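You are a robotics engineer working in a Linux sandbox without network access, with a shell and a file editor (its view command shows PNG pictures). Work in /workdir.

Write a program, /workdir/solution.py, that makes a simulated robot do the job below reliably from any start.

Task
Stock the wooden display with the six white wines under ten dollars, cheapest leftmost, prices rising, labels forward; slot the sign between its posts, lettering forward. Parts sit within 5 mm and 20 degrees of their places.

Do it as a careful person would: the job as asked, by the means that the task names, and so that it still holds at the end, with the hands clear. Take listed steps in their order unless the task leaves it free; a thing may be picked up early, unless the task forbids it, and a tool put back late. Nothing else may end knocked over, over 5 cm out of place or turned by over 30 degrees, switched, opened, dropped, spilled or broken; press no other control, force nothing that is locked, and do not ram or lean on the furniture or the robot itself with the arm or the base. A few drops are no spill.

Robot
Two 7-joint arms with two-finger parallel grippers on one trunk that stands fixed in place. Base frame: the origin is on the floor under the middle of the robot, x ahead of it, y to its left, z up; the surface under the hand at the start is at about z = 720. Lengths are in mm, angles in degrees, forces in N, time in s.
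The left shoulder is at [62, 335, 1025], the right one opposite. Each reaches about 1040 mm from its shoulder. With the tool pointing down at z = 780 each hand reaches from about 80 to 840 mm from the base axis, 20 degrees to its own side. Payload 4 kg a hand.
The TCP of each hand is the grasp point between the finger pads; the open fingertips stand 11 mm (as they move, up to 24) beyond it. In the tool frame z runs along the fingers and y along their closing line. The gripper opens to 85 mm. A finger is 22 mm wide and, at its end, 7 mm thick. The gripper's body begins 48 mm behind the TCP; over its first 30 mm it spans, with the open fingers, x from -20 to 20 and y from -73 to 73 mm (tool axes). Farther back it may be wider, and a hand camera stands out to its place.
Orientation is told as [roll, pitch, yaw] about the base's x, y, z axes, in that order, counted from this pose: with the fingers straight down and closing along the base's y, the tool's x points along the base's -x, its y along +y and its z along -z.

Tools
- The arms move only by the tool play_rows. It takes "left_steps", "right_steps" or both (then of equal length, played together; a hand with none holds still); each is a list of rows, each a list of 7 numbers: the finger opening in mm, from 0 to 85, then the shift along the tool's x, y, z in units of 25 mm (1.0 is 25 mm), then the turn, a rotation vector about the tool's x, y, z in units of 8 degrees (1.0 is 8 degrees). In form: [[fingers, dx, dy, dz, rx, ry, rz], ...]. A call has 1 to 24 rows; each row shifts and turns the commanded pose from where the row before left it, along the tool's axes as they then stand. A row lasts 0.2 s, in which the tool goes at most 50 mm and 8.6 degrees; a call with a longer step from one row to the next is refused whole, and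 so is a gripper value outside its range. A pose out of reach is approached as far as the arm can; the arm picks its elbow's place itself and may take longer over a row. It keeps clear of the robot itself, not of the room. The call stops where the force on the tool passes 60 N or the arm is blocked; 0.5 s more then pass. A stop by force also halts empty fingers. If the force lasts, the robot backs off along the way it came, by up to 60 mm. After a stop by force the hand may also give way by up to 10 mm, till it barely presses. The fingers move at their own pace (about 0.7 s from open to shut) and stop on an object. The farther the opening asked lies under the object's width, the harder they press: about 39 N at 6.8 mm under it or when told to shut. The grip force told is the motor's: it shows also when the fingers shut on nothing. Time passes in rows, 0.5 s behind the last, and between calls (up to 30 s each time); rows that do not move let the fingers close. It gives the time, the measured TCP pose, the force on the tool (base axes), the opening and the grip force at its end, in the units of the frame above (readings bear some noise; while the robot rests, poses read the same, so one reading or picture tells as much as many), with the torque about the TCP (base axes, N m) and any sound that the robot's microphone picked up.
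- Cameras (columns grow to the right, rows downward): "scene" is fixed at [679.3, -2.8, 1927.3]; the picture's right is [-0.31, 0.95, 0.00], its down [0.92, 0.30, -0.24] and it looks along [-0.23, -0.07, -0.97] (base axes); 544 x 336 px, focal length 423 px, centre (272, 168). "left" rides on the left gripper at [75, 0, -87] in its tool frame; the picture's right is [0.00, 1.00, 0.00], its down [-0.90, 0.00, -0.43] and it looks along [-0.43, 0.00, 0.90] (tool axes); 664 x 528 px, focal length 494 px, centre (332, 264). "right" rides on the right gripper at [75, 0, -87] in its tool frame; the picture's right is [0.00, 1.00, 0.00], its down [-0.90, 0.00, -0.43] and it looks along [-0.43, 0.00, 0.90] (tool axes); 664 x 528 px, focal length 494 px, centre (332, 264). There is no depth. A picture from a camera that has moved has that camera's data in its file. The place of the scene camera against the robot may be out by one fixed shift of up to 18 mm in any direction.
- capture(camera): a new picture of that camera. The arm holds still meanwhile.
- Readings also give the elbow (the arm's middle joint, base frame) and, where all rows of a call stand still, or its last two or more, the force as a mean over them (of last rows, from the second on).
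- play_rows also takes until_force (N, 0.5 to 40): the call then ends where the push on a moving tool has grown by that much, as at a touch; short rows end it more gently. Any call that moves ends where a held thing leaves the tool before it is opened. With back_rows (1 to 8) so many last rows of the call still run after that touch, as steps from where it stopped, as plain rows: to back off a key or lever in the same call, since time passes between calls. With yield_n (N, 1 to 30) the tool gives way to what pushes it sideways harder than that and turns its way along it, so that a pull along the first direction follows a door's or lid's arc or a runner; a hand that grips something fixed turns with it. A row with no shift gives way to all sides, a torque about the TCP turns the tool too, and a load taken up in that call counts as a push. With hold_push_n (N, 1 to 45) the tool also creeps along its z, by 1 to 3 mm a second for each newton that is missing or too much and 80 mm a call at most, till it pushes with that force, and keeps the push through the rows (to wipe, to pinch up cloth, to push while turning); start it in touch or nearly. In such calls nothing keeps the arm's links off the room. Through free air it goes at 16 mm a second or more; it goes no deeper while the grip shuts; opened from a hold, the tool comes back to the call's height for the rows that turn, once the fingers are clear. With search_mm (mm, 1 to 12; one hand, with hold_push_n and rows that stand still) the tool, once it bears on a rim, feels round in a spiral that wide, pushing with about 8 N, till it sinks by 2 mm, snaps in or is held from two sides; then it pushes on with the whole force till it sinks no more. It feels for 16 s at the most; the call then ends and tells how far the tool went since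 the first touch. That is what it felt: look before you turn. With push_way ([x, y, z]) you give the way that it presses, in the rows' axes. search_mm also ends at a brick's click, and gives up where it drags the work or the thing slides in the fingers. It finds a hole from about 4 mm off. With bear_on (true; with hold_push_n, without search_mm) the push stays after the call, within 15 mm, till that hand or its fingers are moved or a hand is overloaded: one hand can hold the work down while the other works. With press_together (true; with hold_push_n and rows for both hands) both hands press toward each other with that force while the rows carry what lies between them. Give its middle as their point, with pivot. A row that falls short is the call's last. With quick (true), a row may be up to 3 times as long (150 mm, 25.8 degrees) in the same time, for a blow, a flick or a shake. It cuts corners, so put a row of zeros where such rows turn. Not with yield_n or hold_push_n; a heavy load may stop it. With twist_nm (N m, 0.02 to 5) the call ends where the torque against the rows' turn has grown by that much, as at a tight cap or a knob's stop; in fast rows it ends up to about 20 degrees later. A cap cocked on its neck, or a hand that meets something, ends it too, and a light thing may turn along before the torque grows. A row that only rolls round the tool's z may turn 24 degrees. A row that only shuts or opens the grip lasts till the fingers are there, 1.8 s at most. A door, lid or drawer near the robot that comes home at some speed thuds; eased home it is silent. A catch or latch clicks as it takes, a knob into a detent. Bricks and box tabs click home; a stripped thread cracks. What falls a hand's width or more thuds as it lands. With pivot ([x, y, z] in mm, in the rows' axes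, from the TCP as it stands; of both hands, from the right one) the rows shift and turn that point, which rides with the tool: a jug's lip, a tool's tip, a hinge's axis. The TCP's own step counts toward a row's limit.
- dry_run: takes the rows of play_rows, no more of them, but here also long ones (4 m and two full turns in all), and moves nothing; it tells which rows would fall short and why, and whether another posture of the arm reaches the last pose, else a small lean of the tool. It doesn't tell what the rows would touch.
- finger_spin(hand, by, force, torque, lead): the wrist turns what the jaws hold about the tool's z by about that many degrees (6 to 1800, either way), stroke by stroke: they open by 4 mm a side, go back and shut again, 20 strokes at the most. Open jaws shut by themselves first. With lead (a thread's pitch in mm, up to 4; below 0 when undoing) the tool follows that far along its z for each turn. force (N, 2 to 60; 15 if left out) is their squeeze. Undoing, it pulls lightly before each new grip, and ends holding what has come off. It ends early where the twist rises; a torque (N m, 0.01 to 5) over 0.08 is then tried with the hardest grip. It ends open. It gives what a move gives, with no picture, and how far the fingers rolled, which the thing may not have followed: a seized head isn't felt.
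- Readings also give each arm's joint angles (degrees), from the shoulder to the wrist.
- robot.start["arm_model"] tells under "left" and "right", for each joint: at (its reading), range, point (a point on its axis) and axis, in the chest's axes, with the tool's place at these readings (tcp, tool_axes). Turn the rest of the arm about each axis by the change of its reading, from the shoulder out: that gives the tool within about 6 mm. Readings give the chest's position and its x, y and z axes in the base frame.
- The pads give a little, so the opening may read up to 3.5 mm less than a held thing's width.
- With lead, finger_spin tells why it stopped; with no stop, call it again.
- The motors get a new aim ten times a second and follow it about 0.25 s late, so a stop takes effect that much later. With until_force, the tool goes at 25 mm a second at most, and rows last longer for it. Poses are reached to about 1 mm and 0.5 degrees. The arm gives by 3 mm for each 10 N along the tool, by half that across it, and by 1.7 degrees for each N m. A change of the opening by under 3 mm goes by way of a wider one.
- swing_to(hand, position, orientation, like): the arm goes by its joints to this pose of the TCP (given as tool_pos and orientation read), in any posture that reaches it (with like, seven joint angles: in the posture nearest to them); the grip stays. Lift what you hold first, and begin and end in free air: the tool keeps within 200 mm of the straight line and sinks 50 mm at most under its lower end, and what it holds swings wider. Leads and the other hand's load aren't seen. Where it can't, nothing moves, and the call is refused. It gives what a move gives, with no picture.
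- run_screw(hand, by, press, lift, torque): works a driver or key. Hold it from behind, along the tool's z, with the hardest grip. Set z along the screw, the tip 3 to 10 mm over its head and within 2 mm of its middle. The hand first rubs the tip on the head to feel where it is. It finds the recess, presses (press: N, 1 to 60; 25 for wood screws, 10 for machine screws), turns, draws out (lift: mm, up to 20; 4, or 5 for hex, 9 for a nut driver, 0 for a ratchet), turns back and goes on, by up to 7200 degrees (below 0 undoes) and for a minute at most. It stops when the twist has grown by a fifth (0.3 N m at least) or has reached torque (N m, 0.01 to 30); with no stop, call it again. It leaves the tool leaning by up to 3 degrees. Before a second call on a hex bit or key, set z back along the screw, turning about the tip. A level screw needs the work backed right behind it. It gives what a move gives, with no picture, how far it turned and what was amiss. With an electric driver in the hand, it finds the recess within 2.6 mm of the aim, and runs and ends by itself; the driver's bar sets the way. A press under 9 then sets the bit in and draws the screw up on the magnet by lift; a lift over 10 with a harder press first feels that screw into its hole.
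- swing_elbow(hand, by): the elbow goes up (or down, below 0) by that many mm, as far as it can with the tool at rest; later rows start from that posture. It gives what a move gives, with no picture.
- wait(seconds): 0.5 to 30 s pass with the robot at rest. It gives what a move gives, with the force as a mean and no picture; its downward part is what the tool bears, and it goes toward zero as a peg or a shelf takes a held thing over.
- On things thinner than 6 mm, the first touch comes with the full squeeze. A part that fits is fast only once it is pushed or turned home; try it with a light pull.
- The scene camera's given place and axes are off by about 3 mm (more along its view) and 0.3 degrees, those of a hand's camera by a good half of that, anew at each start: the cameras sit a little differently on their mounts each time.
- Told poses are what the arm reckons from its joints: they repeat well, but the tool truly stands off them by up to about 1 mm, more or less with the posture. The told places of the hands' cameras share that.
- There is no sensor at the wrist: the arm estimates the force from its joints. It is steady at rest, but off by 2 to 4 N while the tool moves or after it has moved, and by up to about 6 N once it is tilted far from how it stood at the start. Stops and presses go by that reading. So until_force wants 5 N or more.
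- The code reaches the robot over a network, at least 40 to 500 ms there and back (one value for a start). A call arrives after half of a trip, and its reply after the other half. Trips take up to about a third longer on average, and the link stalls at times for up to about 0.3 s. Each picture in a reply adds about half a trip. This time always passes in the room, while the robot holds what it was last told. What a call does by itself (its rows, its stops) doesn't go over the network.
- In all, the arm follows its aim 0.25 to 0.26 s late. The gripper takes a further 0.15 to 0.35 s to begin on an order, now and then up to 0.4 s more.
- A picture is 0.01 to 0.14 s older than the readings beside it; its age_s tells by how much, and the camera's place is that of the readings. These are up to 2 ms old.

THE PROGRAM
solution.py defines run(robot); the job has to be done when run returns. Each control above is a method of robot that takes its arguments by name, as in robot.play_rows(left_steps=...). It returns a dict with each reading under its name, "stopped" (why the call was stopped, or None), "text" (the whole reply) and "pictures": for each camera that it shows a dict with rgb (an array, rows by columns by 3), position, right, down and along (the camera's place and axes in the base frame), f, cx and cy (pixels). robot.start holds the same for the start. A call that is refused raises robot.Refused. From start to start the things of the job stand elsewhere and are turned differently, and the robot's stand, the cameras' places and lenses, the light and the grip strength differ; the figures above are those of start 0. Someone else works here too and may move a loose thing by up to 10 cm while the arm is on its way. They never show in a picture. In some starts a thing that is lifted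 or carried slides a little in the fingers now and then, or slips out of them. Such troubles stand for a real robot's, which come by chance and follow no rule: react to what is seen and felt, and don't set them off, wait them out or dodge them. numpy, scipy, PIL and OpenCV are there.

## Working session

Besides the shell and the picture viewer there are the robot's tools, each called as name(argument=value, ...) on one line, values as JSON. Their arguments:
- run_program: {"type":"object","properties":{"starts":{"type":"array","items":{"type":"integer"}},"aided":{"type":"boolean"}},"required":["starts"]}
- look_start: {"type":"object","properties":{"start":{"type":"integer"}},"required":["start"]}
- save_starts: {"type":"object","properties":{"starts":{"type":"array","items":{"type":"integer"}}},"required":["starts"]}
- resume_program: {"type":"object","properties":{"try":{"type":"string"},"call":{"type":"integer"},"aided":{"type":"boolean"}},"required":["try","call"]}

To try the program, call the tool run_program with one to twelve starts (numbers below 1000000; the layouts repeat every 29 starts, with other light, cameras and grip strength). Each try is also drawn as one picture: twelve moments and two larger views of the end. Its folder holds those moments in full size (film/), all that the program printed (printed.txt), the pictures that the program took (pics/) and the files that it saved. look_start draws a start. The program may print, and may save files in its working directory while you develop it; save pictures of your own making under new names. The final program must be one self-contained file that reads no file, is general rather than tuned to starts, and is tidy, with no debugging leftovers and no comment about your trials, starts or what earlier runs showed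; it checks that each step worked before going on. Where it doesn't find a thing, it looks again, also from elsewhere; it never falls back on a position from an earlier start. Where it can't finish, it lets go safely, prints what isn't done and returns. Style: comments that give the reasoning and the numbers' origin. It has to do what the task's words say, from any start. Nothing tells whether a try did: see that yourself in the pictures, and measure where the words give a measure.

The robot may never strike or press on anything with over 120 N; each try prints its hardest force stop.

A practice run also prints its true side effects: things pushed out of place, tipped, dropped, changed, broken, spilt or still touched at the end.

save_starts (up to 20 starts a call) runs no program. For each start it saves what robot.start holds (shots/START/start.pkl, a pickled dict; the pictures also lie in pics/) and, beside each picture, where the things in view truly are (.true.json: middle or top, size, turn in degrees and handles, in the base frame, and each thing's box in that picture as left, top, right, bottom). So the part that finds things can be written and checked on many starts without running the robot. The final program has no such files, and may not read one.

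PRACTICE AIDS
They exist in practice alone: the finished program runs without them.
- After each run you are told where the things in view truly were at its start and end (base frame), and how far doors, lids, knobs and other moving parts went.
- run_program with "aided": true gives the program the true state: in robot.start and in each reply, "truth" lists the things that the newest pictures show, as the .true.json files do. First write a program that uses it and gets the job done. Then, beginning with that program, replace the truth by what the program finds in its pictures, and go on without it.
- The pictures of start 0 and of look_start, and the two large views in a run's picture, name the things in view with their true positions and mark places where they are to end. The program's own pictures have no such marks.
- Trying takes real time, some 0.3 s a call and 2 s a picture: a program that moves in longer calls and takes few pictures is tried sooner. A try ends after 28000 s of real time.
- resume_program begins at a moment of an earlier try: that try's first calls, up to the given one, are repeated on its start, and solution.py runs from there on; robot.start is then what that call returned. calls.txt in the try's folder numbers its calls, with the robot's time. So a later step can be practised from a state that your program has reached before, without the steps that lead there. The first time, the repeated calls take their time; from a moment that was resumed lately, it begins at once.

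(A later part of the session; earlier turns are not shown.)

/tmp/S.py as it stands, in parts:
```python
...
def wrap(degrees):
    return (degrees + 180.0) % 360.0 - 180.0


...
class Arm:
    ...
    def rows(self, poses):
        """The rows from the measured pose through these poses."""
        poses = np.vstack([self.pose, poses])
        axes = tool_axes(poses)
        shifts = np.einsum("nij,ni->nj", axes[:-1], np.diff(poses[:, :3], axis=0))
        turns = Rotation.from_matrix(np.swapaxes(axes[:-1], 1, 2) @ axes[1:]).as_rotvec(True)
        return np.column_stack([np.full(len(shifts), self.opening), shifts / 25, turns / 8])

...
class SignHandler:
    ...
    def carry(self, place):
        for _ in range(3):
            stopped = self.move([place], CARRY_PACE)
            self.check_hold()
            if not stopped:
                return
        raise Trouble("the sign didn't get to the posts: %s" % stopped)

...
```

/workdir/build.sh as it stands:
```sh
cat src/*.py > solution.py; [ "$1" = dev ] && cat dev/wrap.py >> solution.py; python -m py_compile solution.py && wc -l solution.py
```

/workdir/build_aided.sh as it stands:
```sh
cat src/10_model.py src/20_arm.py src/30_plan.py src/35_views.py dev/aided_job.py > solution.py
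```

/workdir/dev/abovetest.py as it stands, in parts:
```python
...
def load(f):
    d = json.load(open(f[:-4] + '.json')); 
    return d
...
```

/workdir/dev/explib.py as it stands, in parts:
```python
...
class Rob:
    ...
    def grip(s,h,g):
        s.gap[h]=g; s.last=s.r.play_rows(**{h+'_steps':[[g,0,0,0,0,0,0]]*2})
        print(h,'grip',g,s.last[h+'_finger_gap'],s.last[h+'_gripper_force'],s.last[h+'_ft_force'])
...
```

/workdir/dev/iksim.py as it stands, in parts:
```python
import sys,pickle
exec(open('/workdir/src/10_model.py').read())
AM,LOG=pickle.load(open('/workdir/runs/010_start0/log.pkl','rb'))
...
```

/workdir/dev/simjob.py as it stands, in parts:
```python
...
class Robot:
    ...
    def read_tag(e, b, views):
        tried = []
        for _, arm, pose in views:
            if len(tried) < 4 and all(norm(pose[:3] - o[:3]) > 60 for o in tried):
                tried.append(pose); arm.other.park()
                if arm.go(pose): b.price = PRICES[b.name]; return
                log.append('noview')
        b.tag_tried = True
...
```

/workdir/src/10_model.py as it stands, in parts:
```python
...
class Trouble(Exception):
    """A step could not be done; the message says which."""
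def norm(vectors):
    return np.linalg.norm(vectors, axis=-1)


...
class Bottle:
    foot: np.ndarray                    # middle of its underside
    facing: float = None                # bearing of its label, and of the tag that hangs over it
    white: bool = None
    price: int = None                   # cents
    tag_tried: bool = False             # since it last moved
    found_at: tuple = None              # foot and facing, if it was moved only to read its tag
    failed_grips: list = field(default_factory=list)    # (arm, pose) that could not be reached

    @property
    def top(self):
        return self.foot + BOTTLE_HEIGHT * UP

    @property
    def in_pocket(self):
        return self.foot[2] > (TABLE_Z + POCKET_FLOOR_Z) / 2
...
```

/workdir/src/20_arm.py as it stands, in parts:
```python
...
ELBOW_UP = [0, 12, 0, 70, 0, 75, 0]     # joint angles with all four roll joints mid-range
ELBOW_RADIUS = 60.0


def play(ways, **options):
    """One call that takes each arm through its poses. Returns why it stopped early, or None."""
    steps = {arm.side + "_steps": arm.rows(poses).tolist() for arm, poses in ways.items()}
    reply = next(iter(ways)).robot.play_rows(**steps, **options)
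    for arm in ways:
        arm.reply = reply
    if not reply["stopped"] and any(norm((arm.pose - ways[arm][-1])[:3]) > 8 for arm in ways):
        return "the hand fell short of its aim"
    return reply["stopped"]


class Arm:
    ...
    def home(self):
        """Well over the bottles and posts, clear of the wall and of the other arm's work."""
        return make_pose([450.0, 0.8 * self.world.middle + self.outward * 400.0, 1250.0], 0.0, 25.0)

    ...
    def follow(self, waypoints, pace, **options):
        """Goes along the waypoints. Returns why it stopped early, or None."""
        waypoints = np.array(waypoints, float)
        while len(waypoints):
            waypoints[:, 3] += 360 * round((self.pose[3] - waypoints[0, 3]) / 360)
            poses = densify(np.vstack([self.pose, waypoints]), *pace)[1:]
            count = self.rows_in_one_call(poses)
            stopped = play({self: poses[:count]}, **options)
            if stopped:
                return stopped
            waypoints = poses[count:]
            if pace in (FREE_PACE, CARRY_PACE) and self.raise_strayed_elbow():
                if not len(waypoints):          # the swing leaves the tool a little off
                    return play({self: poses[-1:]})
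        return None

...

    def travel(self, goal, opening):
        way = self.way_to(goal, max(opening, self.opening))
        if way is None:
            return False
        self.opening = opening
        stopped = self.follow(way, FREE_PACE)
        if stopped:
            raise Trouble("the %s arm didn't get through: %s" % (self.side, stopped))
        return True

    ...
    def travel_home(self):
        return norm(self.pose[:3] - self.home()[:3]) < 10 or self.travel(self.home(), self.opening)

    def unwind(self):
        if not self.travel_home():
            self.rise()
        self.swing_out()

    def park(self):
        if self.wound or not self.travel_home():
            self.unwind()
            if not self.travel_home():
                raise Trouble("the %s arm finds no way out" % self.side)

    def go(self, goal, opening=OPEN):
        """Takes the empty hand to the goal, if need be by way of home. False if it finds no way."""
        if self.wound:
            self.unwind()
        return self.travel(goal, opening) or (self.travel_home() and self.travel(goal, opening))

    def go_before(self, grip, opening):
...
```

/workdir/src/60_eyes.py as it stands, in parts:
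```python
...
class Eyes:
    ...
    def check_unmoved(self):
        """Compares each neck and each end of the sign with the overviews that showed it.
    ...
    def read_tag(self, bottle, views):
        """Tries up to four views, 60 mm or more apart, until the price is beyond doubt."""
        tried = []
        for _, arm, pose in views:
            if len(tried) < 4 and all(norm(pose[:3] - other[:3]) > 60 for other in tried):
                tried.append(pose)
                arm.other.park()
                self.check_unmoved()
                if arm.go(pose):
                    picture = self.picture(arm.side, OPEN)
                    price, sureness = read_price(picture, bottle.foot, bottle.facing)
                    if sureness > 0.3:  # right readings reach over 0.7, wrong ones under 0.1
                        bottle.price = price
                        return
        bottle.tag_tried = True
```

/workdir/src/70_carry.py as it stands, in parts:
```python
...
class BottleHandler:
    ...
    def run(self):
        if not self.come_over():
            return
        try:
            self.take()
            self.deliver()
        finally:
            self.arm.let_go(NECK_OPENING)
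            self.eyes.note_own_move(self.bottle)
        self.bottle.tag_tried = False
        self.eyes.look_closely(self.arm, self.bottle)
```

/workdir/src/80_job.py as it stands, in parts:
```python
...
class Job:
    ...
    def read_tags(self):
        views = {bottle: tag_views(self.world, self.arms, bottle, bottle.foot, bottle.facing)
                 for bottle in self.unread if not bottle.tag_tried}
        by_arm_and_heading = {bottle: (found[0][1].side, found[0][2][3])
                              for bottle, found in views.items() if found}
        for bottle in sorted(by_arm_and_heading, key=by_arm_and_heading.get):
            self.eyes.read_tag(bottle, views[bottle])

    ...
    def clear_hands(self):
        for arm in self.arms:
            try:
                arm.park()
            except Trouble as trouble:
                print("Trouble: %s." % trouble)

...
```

View /workdir/tmp/above.png

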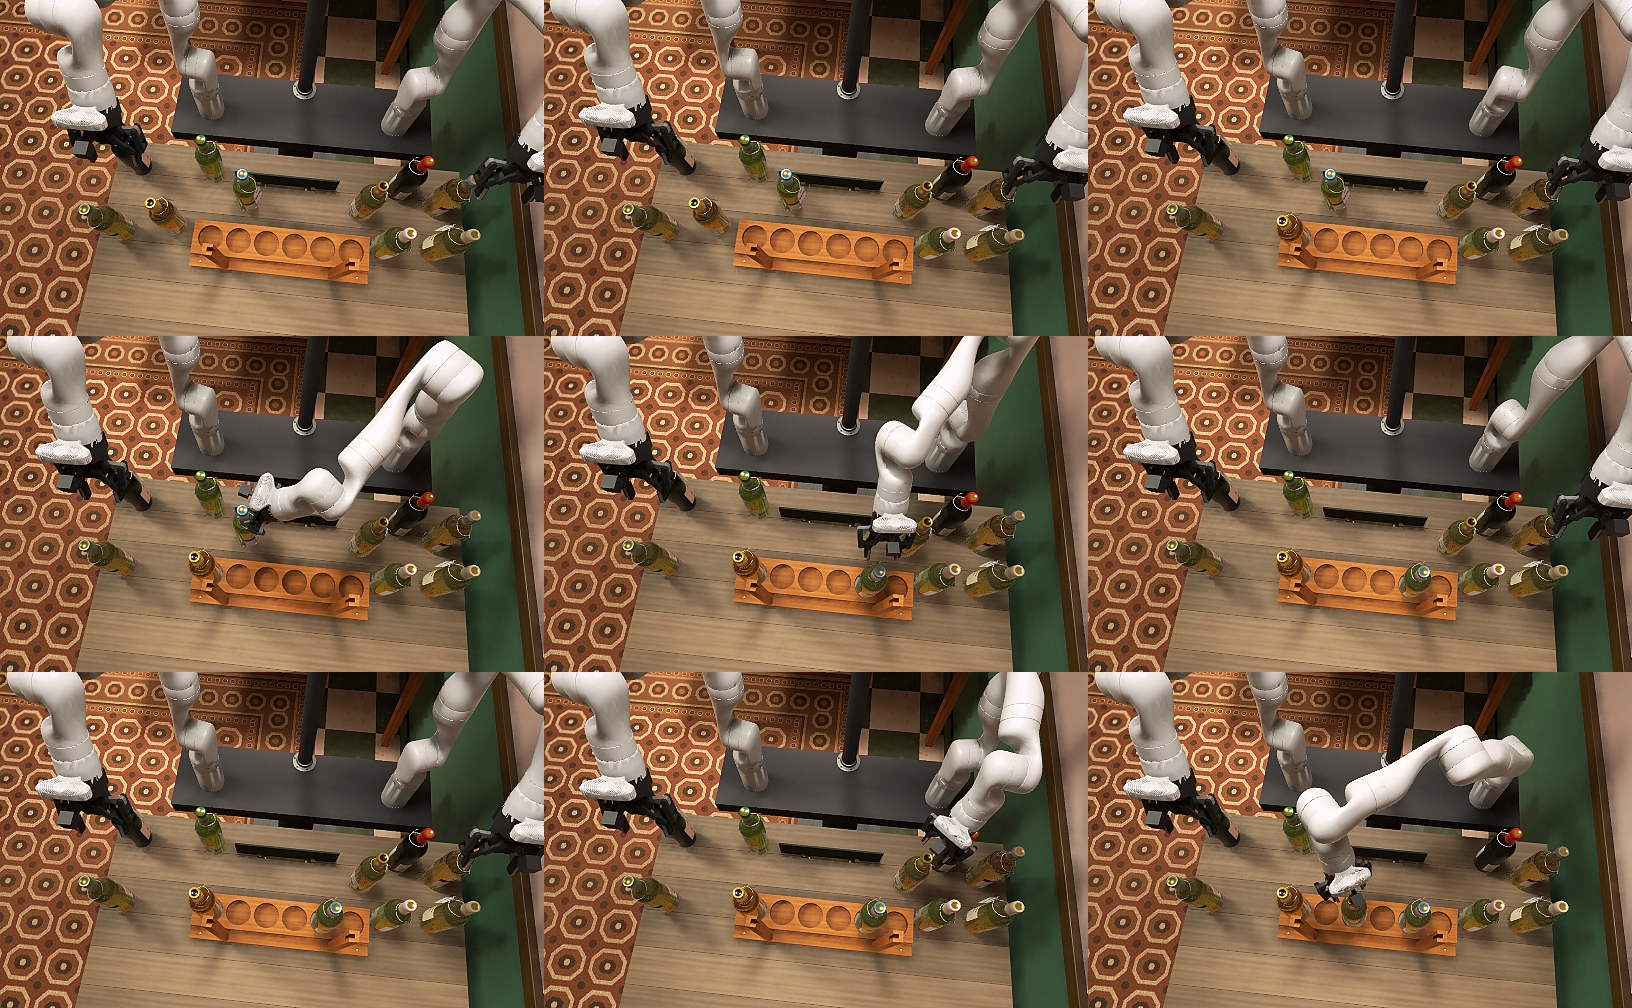

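```bash
cd /workdir && sh build.sh dev
```

```text
2227 solution.py
```

run_program(starts=[855477], aided=true)

```text
start 855477: the program ran to its end; ended at 740 s after 376 calls; force stops 0; side effects: none; picture: runs/049_start855477/film.png
truly, at the start (base frame, mm): pinot gris bottle middle [412.0, 408.0, 868.0], turned 88.0 degrees; riesling bottle middle [481.0, -221.0, 868.0], turned -4.0 degrees; chenin blanc bottle middle [746.0, -237.0, 868.0], turned 104.0 degrees; chardonnay bottle middle [438.0, 156.0, 868.0], turned -12.0 degrees; sauvignon blanc bottle middle [736.0, 276.0, 868.0], turned -139.0 degrees; viognier bottle middle [639.0, -443.0, 868.0], turned -142.0 degrees; chalkboard sign middle [365.0, -85.0, 773.0], turned -90.0 degrees; muscadet bottle middle [339.0, -333.0, 868.0], turned -114.0 degrees; merlot bottle middle [339.0, 293.0, 868.0], turned -76.0 degrees
truly, at the end (base frame, mm): pinot gris bottle middle [570.0, 138.0, 886.0], turned -88.0 degrees; riesling bottle middle [570.0, 48.0, 886.0], turned -90.0 degrees; chenin blanc bottle middle [569.0, -40.0, 886.0], turned -87.0 degrees; chardonnay bottle middle [569.0, -131.0, 886.0], turned -90.0 degrees; sauvignon blanc bottle middle [568.0, -222.0, 886.0], turned -92.0 degrees; viognier bottle middle [569.0, -312.0, 886.0], turned -89.0 degrees; chalkboard sign middle [651.0, -86.0, 1092.0], turned -90.0 degrees; merlot bottle middle [339.0, 293.0, 868.0], turned -76.0 degrees; semillon bottle middle [530.0, 402.0, 868.0], turned -60.0 degrees; gamay bottle middle [340.0, -591.0, 868.0], turned -130.0 degrees
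Done: from the left $5.99, $6.99, $7.49, $8.49, $8.99, $9.79, and the sign is up.
```

```bash
cd /workdir && sh build.sh && sed -n 46,72p runs/049_start855477/joints.txt | cut -c1-120; grep TAG runs/049_start855477/log.txt; sed -n 30,90p src/35_views.py; python - <<'EOF'
import pickle
m = pickle.load(open('/workdir/shots/2/start.pkl','rb'))['arm_model']['left']; print(m['range'])
EOF
```

```text
2152 solution.py
46 play_rows survey [ 360  183 1368   17   -6  -22   58   17  102  -32] [ 450 -469 1250   -9   -2   19   76  -11   83   
47 capture survey []
48 play_rows survey [ 414  272 1297   10   -9   -4   74    6   88  -12] [ 450 -469 1250   -9   -2   19   76  -11   83   
49 play_rows survey [ 450  330 1249    6   -6    6   80    1   81   -1] [ 450 -470 1250   -9   -2   19   76  -11   83   
50 capture check_unmoved []
51 play_rows read_tag [ 397  140 1169   18  -10   -9   99   -3   63    3] [ 450 -470 1250   -9   -2   19   76  -11   83 
52 play_rows read_tag [ 347   -2 1093   27   -3  -18  109   -8   43   12] [ 450 -470 1250   -9   -2   19   76  -11   83 
53 play_rows read_tag [ 279 -120  993   30   13  -30  119  -23   15   41] [ 450 -469 1250   -9   -2   19   76  -11   83 
54 play_rows read_tag [ 229 -210  917   30   35  -43  115  -18    1   54] [ 450 -470 1249   -9   -2   19   76  -11   83 
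55 swing_elbow read_tag [ 229 -210  918   50   28  -13  116  -90   17  120] [ 450 -469 1249   -9   -2   19   76  -11   8
56 play_rows read_tag [ 228 -210  916   50   29  -13  116  -91   17  121] [ 450 -469 1250   -9   -2   19   76  -11   83 
57 capture read_tag []
58 capture check_unmoved []
59 play_rows read_tag [ 268  -19 1026   69    2   26  116  -30   47   66] [ 450 -470 1250   -9   -2   19   76  -11   83 
60 play_rows read_tag [ 348  222 1068   51   -2   39  105   -8   76   85] [ 450 -469 1250   -9   -2   19   76  -11   83 
61 play_rows read_tag [ 399  351 1051   48    5   53  102   -1   74  102] [ 450 -469 1249   -9   -2   19   76  -11   83 
62 play_rows read_tag [ 407  359 1010   45   10   53  107   -3   66  102] [ 450 -469 1250   -9   -2   19   76  -11   83 
63 capture read_tag []
64 capture check_unmoved []
65 play_rows read_tag [ 438  398 1196   32   13   56   69  -10  102  135] [ 450 -470 1250   -9   -2   19   76  -11   83 
66 play_rows read_tag [ 672  196 1181    9   44   44   26  -64  111   74] [ 450 -470 1250   -9   -2   19   76  -11   83 
67 play_rows read_tag [ 836   30 1123   20   54   42   30  -73   72   56] [ 450 -470 1250   -9   -2   19   76  -11   83 
68 play_rows read_tag [829 -43 962  23  66  38  32 -76  67  68] [ 450 -469 1250   -9   -2   19   76  -11   83   27] []
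69 capture read_tag []
70 capture check_unmoved []
71 play_rows read_tag [ 767  -12 1146   25   50   42   32  -69   79   56] [ 450 -469 1250   -9   -2   19   76  -11   83 
72 play_rows read_tag [ 563  273 1182   44   26   72   64  -34   95   33] [ 450 -469 1250   -9   -2   19   76  -11   83 
[57 113] TAG the bottle for $10.99 at (345, -336) 1.68 musca
[63 123] TAG the bottle for $12.49 at (535, 403) 1.55 semil
[69 134] TAG the bottle for $7.49 at (741, -240) 0.84 cheni
[76 148] TAG the bottle for $5.99 at (407, 408) 1.62 pinot
[86 162] TAG the bottle for $8.49 at (439, 161) 1.87 chard
[92 171] TAG the bottle for $8.99 at (740, 271) 1.71 sauvi
[98 181] TAG the bottle for $6.99 at (482, -216) 1.89 riesl
[102 186] TAG the bottle for $9.79 at (644, -449) 1.82 viogn
    steps = np.minimum(steps, norm(eyes - points)[..., None, None])
    along = points[..., None, :] + steps * unit(eyes - points)[..., None, :]
    return obstacles.room(along, 0.0) > 0


def random_views(point, nearest, farthest):
    """Poses, with their cameras' places, that have the point in the picture's upper part, which
    the fingers leave free."""
    low, high = [-180, -10, 5, -0.5, nearest], [180, 95, CAMERA_SQUINT, 0.5, farthest]
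    draws = np.random.default_rng(0).uniform(low, high, (40000, 5))
    heading, tilt, squint, aside, distance = draws.T
    poses = make_pose(point, heading, tilt)
    sight = unit(np.stack([-np.tan(np.radians(squint)), aside, np.ones_like(aside)], -1))
    eyes = point - distance[:, None] * np.einsum("nij,nj->ni", tool_axes(poses), sight)
    poses[:, :3] = eyes - tool_axes(poses) @ CAMERA_IN_TOOL
    return poses, eyes


def ranked_views(arm, poses, sharpness, obstacles):
    """(worth, arm, pose) of the free ones: sharp, roomy, easy and near home is best."""
    room, ease = arm.margins(poses, obstacles, OPEN)
    worth = (np.minimum(sharpness, 1.5) + np.minimum(room, 60) / 150 + np.minimum(ease, 20) / 100
             - norm(poses[:, :4] - arm.home()[:4]) / 2000)
    return [(worth[k], arm, poses[k]) for k in np.argsort(-worth) if room[k] > 25 and ease[k] > 3]


def tag_views(world, arms, bottle, foot, facing):
    """Views of the tag of a bottle so stood, the best first. Prices read from 0.45 pixels a mm."""
    middle, right, up, normal = tag_frame(foot, facing)
    poses, eyes = random_views(middle, 170, 450)
    sharpness = FOCAL * (unit(eyes - middle) @ normal) / np.maximum(norm(eyes - middle), 220)
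    things = world.obstacles(without=bottle)
    found = []
    for arm in arms:
        good = np.flatnonzero((sharpness > 0.5) & (posture(arm.shoulder, poses)[2] > 3))
        for end in (-17, 17):
            good = good[in_sight(things, eyes[good], middle + end * right - 8 * up)]
        obstacles = arm.obstacles(bottle, arm.other.home())
        obstacles.cylinders = np.vstack([obstacles.cylinders, Bottle(foot).cylinders()])
        found += ranked_views(arm, poses[good], sharpness[good], obstacles)
    return sorted(found, key=lambda view: -view[0])


def slot_views(world, arms):
    """Views of the whole sign between its posts, from its front, the best first."""
    corners = world.sign.at(0, [-175, 175] * 2, np.repeat([0, SIGN_HEIGHT], 2))
    middle = corners.mean(0)
    poses, eyes = random_views(middle, 300, 650)
    x, y, z = np.moveaxis((corners - eyes[:, None]) @ tool_axes(poses), -1, 0)
    squint = np.degrees(np.arctan2(-x, z))
    framed = ((squint > 0) & (squint < 32) & (abs(y) < 0.6 * np.hypot(x, z))).all(-1)
    sharpness = FOCAL * (unit(middle - eyes) @ level(world.sign.yaw)) / norm(middle - eyes)
    found = []
    for arm in arms:
        good = framed & (sharpness > 0.3) & (posture(arm.shoulder, poses)[2] > 3)
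        obstacles = arm.obstacles(other_at=arm.other.home())
        found += ranked_views(arm, poses[good], np.minimum(sharpness[good], 0.9), obstacles)
    return sorted(found, key=lambda view: -view[0])
[[-175.0, 175.0], [-126.0, 126.0], [-175.0, 175.0], [2.0, 145.0], [-175.0, 175.0], [-117.0, 117.0], [-175.0, 175.0]]
```

```bash
cd /workdir && cp -r src tmp/src_v2 && python - <<'EOF'
def edit(path, *pairs):
    s = open(path).read()
    for a, b in pairs:
        assert s.count(a) == 1, (path, a)
        s = s.replace(a, b)
    open(path, 'w').write(s)
edit('src/20_arm.py',
 ('ELBOW_RADIUS = 60.0\n', 'ELBOW_RADIUS = 60.0\nFELL_SHORT = "the hand fell short of its aim"\n'),
 ('        return "the hand fell short of its aim"\n', '        return FELL_SHORT\n'),
 ('''    def travel(self, goal, opening):
        way =''', '''    def travel(self, goal, opening):
        """False if there is no free way, or the joints can't follow it. A knock is a Trouble."""
        way ='''),
 ('''        if stopped:
            raise Trouble("the %s arm didn't get through: %s" % (self.side, stopped))
        return True
''', '''        if stopped and stopped != FELL_SHORT:
            raise Trouble("the %s arm didn't get through: %s" % (self.side, stopped))
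        return not stopped
'''),
 ('''        """Takes the empty hand to the goal, if need be by way of home. False if it finds no way."""
        if self.wound:
            self.unwind()
        return self.travel(goal, opening) or (self.travel_home() and self.travel(goal, opening))
''', '''        """Takes the empty hand to the goal, if need be by way of home. False if neither works."""
        if self.wound:
            self.unwind()
        if self.travel(goal, opening):
            return True
        self.park()
        return self.travel(goal, opening)
'''))
edit('src/10_model.py',
 ('    tag_tried: bool = False             # since it last moved\n', ''),
 ('''    failed_grips: list =''', '''    tried_views: list = field(default_factory=list)     # of its tag, since it last moved
    failed_grips: list ='''))
edit('src/60_eyes.py',
 ('''        tried = []
        for _, arm, pose in views:
            if len(tried) < 4 and all(norm(pose[:3] - other[:3]) > 60 for other in tried):
                tried.append(pose)
                arm.other.park()
                self.check_unmoved()
''', '''        tried = bottle.tried_views
        for _, arm, pose in views:
            if len(tried) < 4 and all(norm(pose[:3] - other[:3]) > 60 for other in tried):
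                arm.other.park()
                self.check_unmoved()
                tried.append(pose)
'''),
 ('        bottle.tag_tried = True\n', ''))
edit('src/70_carry.py', ('self.bottle.tag_tried = False', 'self.bottle.tried_views.clear()'))
edit('src/80_job.py', ('for bottle in self.unread if not bottle.tag_tried}', 'for bottle in self.unread}'))
EOF
grep -n "tag_tried" src/*.py dev/*.py; awk 'length>100' src/*.py; cat dev/simjob.py
```

```text
dev/simjob.py:48:        b.tag_tried = True
dev/simjob.py:66:        b.foot, b.facing, b.tag_tried = foot, m.facing if k is None else wrap(b.facing + m.carry[k, 3] - m.grip[3]), False
"""The real Job and planners, with a robot that follows rows exactly and eyes that know the truth."""
import sys, os, pickle, json, time, glob, io, contextlib
os.environ['OMP_NUM_THREADS'] = os.environ['OPENBLAS_NUM_THREADS'] = '1'
exec(''.join(open(f).read() for f in sorted(glob.glob('/workdir/src/*.py'))))
exec('ORDER' + open('/workdir/dev/simplan.py').read().split('ORDER', 1)[1].split('class FR')[0])
PRICES = dict(zip(ORDER + ['musca', 'semil'], [599, 699, 749, 849, 899, 979, 1099, 1249]))
class Robot:
    class Refused(Exception): pass
    def __init__(s, i):
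        s.start = pickle.load(open(f'/workdir/shots/{i}/start.pkl', 'rb'))
        s.t = {a: np.array(s.start[a + '_tool_pos'], float) for a in SIDES}
        s.R = {a: Rotation.from_euler('xyz', s.start[a + '_orientation'], degrees=True).as_matrix() @ FINGERS_DOWN for a in SIDES}
    def rep(s):
        r = {'stopped': None}
        for a in SIDES:
            r[a + '_tool_pos'] = s.t[a]; r[a + '_orientation'] = Rotation.from_matrix(s.R[a] @ FINGERS_DOWN).as_euler('xyz', True); r[a + '_joint angles'] = ELBOW_UP
            r[a + '_elbow'] = posture(s.arms[SIDES.index(a)].shoulder, pose_from_axes(s.t[a], s.R[a]))[0]
        return r
    def play_rows(s, **k):
        for a in SIDES:
            for r in k.get(a + '_steps', []):
                r = np.array(r); s.t[a] = s.t[a] + s.R[a] @ r[1:4] * 25; s.R[a] = s.R[a] @ Rotation.from_rotvec(r[4:] * 8, degrees=True).as_matrix()
        return s.rep()
    def swing_elbow(s, **k): return s.rep()
    def swing_to(s, hand, position, orientation, like):
        s.t[hand] = np.array(position); s.R[hand] = Rotation.from_euler('xyz', orientation, degrees=True).as_matrix() @ FINGERS_DOWN; return s.rep()
def trial(i, seed, slip, shove):
    rng = np.random.default_rng([i, seed]); T = truth_world(i); log = []; robot = Robot(i)
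    for n, b in T.names.items():
        b.foot = b.foot + np.r_[rng.normal(0, .5, 2), 0]; b.facing = wrap(b.facing + rng.normal(0, 2)); b.white = n in PRICES; b.name = n
    if shove:
        for _ in range(200):
            b = T.names[rng.choice(ORDER)]; p = b.foot + rng.uniform(30, 100) * level(rng.uniform(0, 360))
            if T.obstacles(b).cylinders is not None and min(norm(p - o.foot) for o in T.bottles if o is not b) > 105 and T.off_display(p) > 55 and T.off_sign(p) > 65 and T.over_table(p):
                b.foot = p; log.append('shove ' + b.name); break
    def survey(e):
        w = e.world
        for a in e.arms: a.park()
        w.bottles, w.display, w.sign, w.in_doubt = T.bottles, T.display, T.sign, False; w.note_table()
        for a in e.arms: a.park()
    def read_tag(e, b, views):
        tried = []
        for _, arm, pose in views:
            if len(tried) < 4 and all(norm(pose[:3] - o[:3]) > 60 for o in tried):
                tried.append(pose); arm.other.park()
                if arm.go(pose): b.price = PRICES[b.name]; return
                log.append('noview')
        b.tag_tried = True
    def seen(e):
        tried = []
        for _, arm, pose in slot_views(e.world, e.arms):
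            if len(tried) < 3 and all(norm(pose[:3] - o[:3]) > 60 for o in tried):
                tried.append(pose); arm.other.park()
                if arm.go(pose): return True
        return False
    Eyes.survey, Eyes.read_tag, Eyes.check_unmoved, Eyes.look_closely, Eyes.see_slotted_sign = survey, read_tag, lambda e: None, lambda e, a, b: (0, 0), seen
    def handle(h):
        m, b, w = h.move, h.bottle, h.world
        if not h.come_over(): log.append('NOWAY' + b.name[:3]); return
        h.arm.follow([m.grip], FINE_PACE); feet = m.carry[:, :3] * [1, 1, 0] + TABLE_Z * UP
        ok = np.flatnonzero((w.off_display(feet) > BODY_RADIUS + 5) & (w.off_sign(feet) > 55) & w.over_table(feet))
        k = rng.choice(ok) if len(ok) and rng.random() < slip else None
        h.arm.follow(m.carry[:len(m.carry) if k is None else k + 1], FINE_PACE)
        foot = m.goal if k is None else feet[k]
        h.arm.follow([np.r_[foot + GRIP_HEIGHT * UP, h.arm.pose[3:]]], FINE_PACE); h.arm.let_go(NECK_OPENING)
        b.foot, b.facing, b.tag_tried = foot, m.facing if k is None else wrap(b.facing + m.carry[k, 3] - m.grip[3]), False
        log.append(b.name[:3] + ('' if b.in_pocket else '~' if k is None else '!'))
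        if k is not None: raise Trouble('slip')
    BottleHandler.run = handle
    def sign(h):
        if not all(g.arm.go_before(g.pose, OPEN) for g in h.grips): log.append('NOWAYsign'); return False
        for g in h.grips: g.arm.follow([g.tilted(h.way.retilt).poses_at(h.way.over_posts())], FINE_PACE); g.arm.opening = OPEN
        log.append('sign%d/%d' % (h.way.lean, h.way.retilt)); return True
    SignHandler.run = sign
    init = Job.__dict__.get('_init') or Job.__init__; Job._init = init
    def job_init(j, r): init(j, r); robot.arms = j.arms
    Job.__init__ = job_init
    out = io.StringIO(); t0 = time.time()
    with contextlib.redirect_stdout(out): run(robot)
    lines = [l for l in out.getvalue().split('\n') if l and 'Trouble: slip' not in l and not l.startswith('Done')]
    print(i, seed, 'OK' if 'Done: from' in out.getvalue() else 'FAIL', '%.0fs' % (time.time() - t0), ' '.join(log)[:200], list(dict.fromkeys(lines))[:3] or '', flush=True)
    return T
if __name__ == '__main__':
    seed, slip, shove = int(sys.argv[1]), float(sys.argv[2]), int(sys.argv[3])
    for i in map(int, sys.argv[4:]) if sys.argv[4:] else range(29): trial(i, seed, slip, shove)
```

```bash
cd /workdir && python - <<'EOF'
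def edit(path, *pairs):
    s = open(path).read()
    for a, b in pairs:
        assert s.count(a) == 1, (path, a)
        s = s.replace(a, b)
    open(path, 'w').write(s)
edit('src/80_job.py', ('            except Trouble as trouble:\n', '            except (Trouble, arm.robot.Refused) as trouble:\n'))
edit('dev/simjob.py',
 ('''    def read_tag(e, b, views):
        tried = []''', '''    def read_tag(e, b, views):
        tried = b.tried_views'''),
 ('        b.tag_tried = True\n', ''),
 ('b.foot, b.facing, b.tag_tried = foot, m.facing if k is None else wrap(b.facing + m.carry[k, 3] - m.grip[3]), False', 'b.foot, b.facing, b.tried_views = foot, m.facing if k is None else wrap(b.facing + m.carry[k, 3] - m.grip[3]), []'),
 ('''            for r in k.get(a + '_steps', []):''', '''            rows = k.get(a + '_steps', [])
            if len(rows) > 2 and sys._getframe(3).f_code.co_name == 'travel' and s.rng.random() < float(os.environ.get('SHORT', 0)): rows = rows[:-1]
            for r in rows:'''),
 ('robot = Robot(i)\n', 'robot = Robot(i); robot.rng = np.random.default_rng([i, seed, 1])\n'))
EOF
(SHORT=0.04 timeout 560 python dev/simjob.py 5 0.1 0 $(seq 0 2 28) > /tmp/a.txt 2>&1 &
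SHORT=0.04 timeout 560 python dev/simjob.py 5 0.1 0 $(seq 1 2 27) > /tmp/b.txt 2>&1; wait); cat /tmp/a.txt /tmp/b.txt | cut -c1-190
```

```text
0 5 OK 53s vio pin che sau cha rie~ rie sign6/0 
2 5 OK 51s vio! vio rie! rie cha pin che sau sign6/0 
4 5 OK 45s pin~ vio sau pin che rie~ rie cha~ cha sign6/0 
6 5 OK 36s vio che pin cha rie sau~ sau sign6/0 
8 5 OK 34s pin cha vio che sau rie sign6/0 
10 5 OK 42s cha vio pin che sau rie~ rie sign6/0 ['Trouble: the left arm finds no way out.']
12 5 OK 31s vio rie cha pin che sau sign6/0 
14 5 OK 38s vio cha pin che rie sau~ sau sign6/0 
16 5 OK 35s pin cha vio rie che sau~ sau sign6/0 
18 5 OK 33s pin cha vio rie sau che sign9/0 
20 5 OK 33s cha vio pin che rie sau~ sau sign6/0 
22 5 OK 55s vio che pin rie NOWAYcha cha sau~ sau sign6/0 
24 5 OK 40s noview cha vio pin che sau! rie sau NOWAYsign sign6/0 
1 5 OK 40s cha vio pin che rie~ rie sau~ sau! sau sign6/0 
3 5 OK 37s che pin sau vio cha rie sign9/0 
5 5 OK 31s cha vio pin che sau rie~ rie sign6/21 
7 5 OK 41s vio cha pin sau che rie! rie sign6/0 ['Trouble: the left arm finds no way out.']
9 5 OK 38s pin sau vio che cha rie~ rie sign9/0 
11 5 OK 38s pin cha! cha vio che sau! sau rie sign6/0 
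13 5 OK 39s cha vio! vio rie pin che sau sign6/0 
15 5 OK 39s cha pin vio sau! sau che rie sign6/0 
17 5 OK 32s cha vio rie pin che sau~ sau sign6/0 
19 5 OK 34s cha vio rie! rie che sau pin sign6/0 
21 5 OK 37s noview rie vio cha pin che sau~ sau! sau sign6/0 
23 5 OK 40s noview vio rie cha pin che sau~ sau sign6/0 
25 5 OK 41s cha che vio! vio pin sau rie sign6/0 
27 5 OK 44s pin che vio! vio! vio cha sau rie! rie sign6/0 
```

```bash
cd /workdir && pgrep -fa simjob; sh build.sh && cp solution.py tmp/solution_v3.py && diff tmp/solution_v2.py solution.py; awk 'length>100' solution.py | wc -l; python -c "import solution; print(solution.run)"; ls -d runs/05* 2>/dev/null
```

```text
2156 solution.py
76d75
<     tag_tried: bool = False             # since it last moved
77a77
>     tried_views: list = field(default_factory=list)     # of its tag, since it last moved
346a347
> FELL_SHORT = "the hand fell short of its aim"
356c357
<         return "the hand fell short of its aim"
---
>         return FELL_SHORT
497a499
>         """False if there is no free way, or the joints can't follow it. A knock is a Trouble."""
503c505
<         if stopped:
---
>         if stopped and stopped != FELL_SHORT:
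505c507
<         return True
---
>         return not stopped
529c531
<         """Takes the empty hand to the goal, if need be by way of home. False if it finds no way."""
---
>         """Takes the empty hand to the goal, if need be by way of home. False if neither works."""
532c534,537
<         return self.travel(goal, opening) or (self.travel_home() and self.travel(goal, opening))
---
>         if self.travel(goal, opening):
>             return True
>         self.park()
>         return self.travel(goal, opening)
1601c1606
<         tried = []
---
>         tried = bottle.tried_views
1604d1608
<                 tried.append(pose)
1606a1611
>                 tried.append(pose)
1613d1617
<         bottle.tag_tried = True
1779c1783
<         self.bottle.tag_tried = False
---
>         self.bottle.tried_views.clear()
2044c2048
<                  for bottle in self.unread if not bottle.tag_tried}
---
>                  for bottle in self.unread}
2122c2126
<             except Trouble as trouble:
---
>             except (Trouble, arm.robot.Refused) as trouble:
0
<function run at 0x7f2635ba47c0>
```

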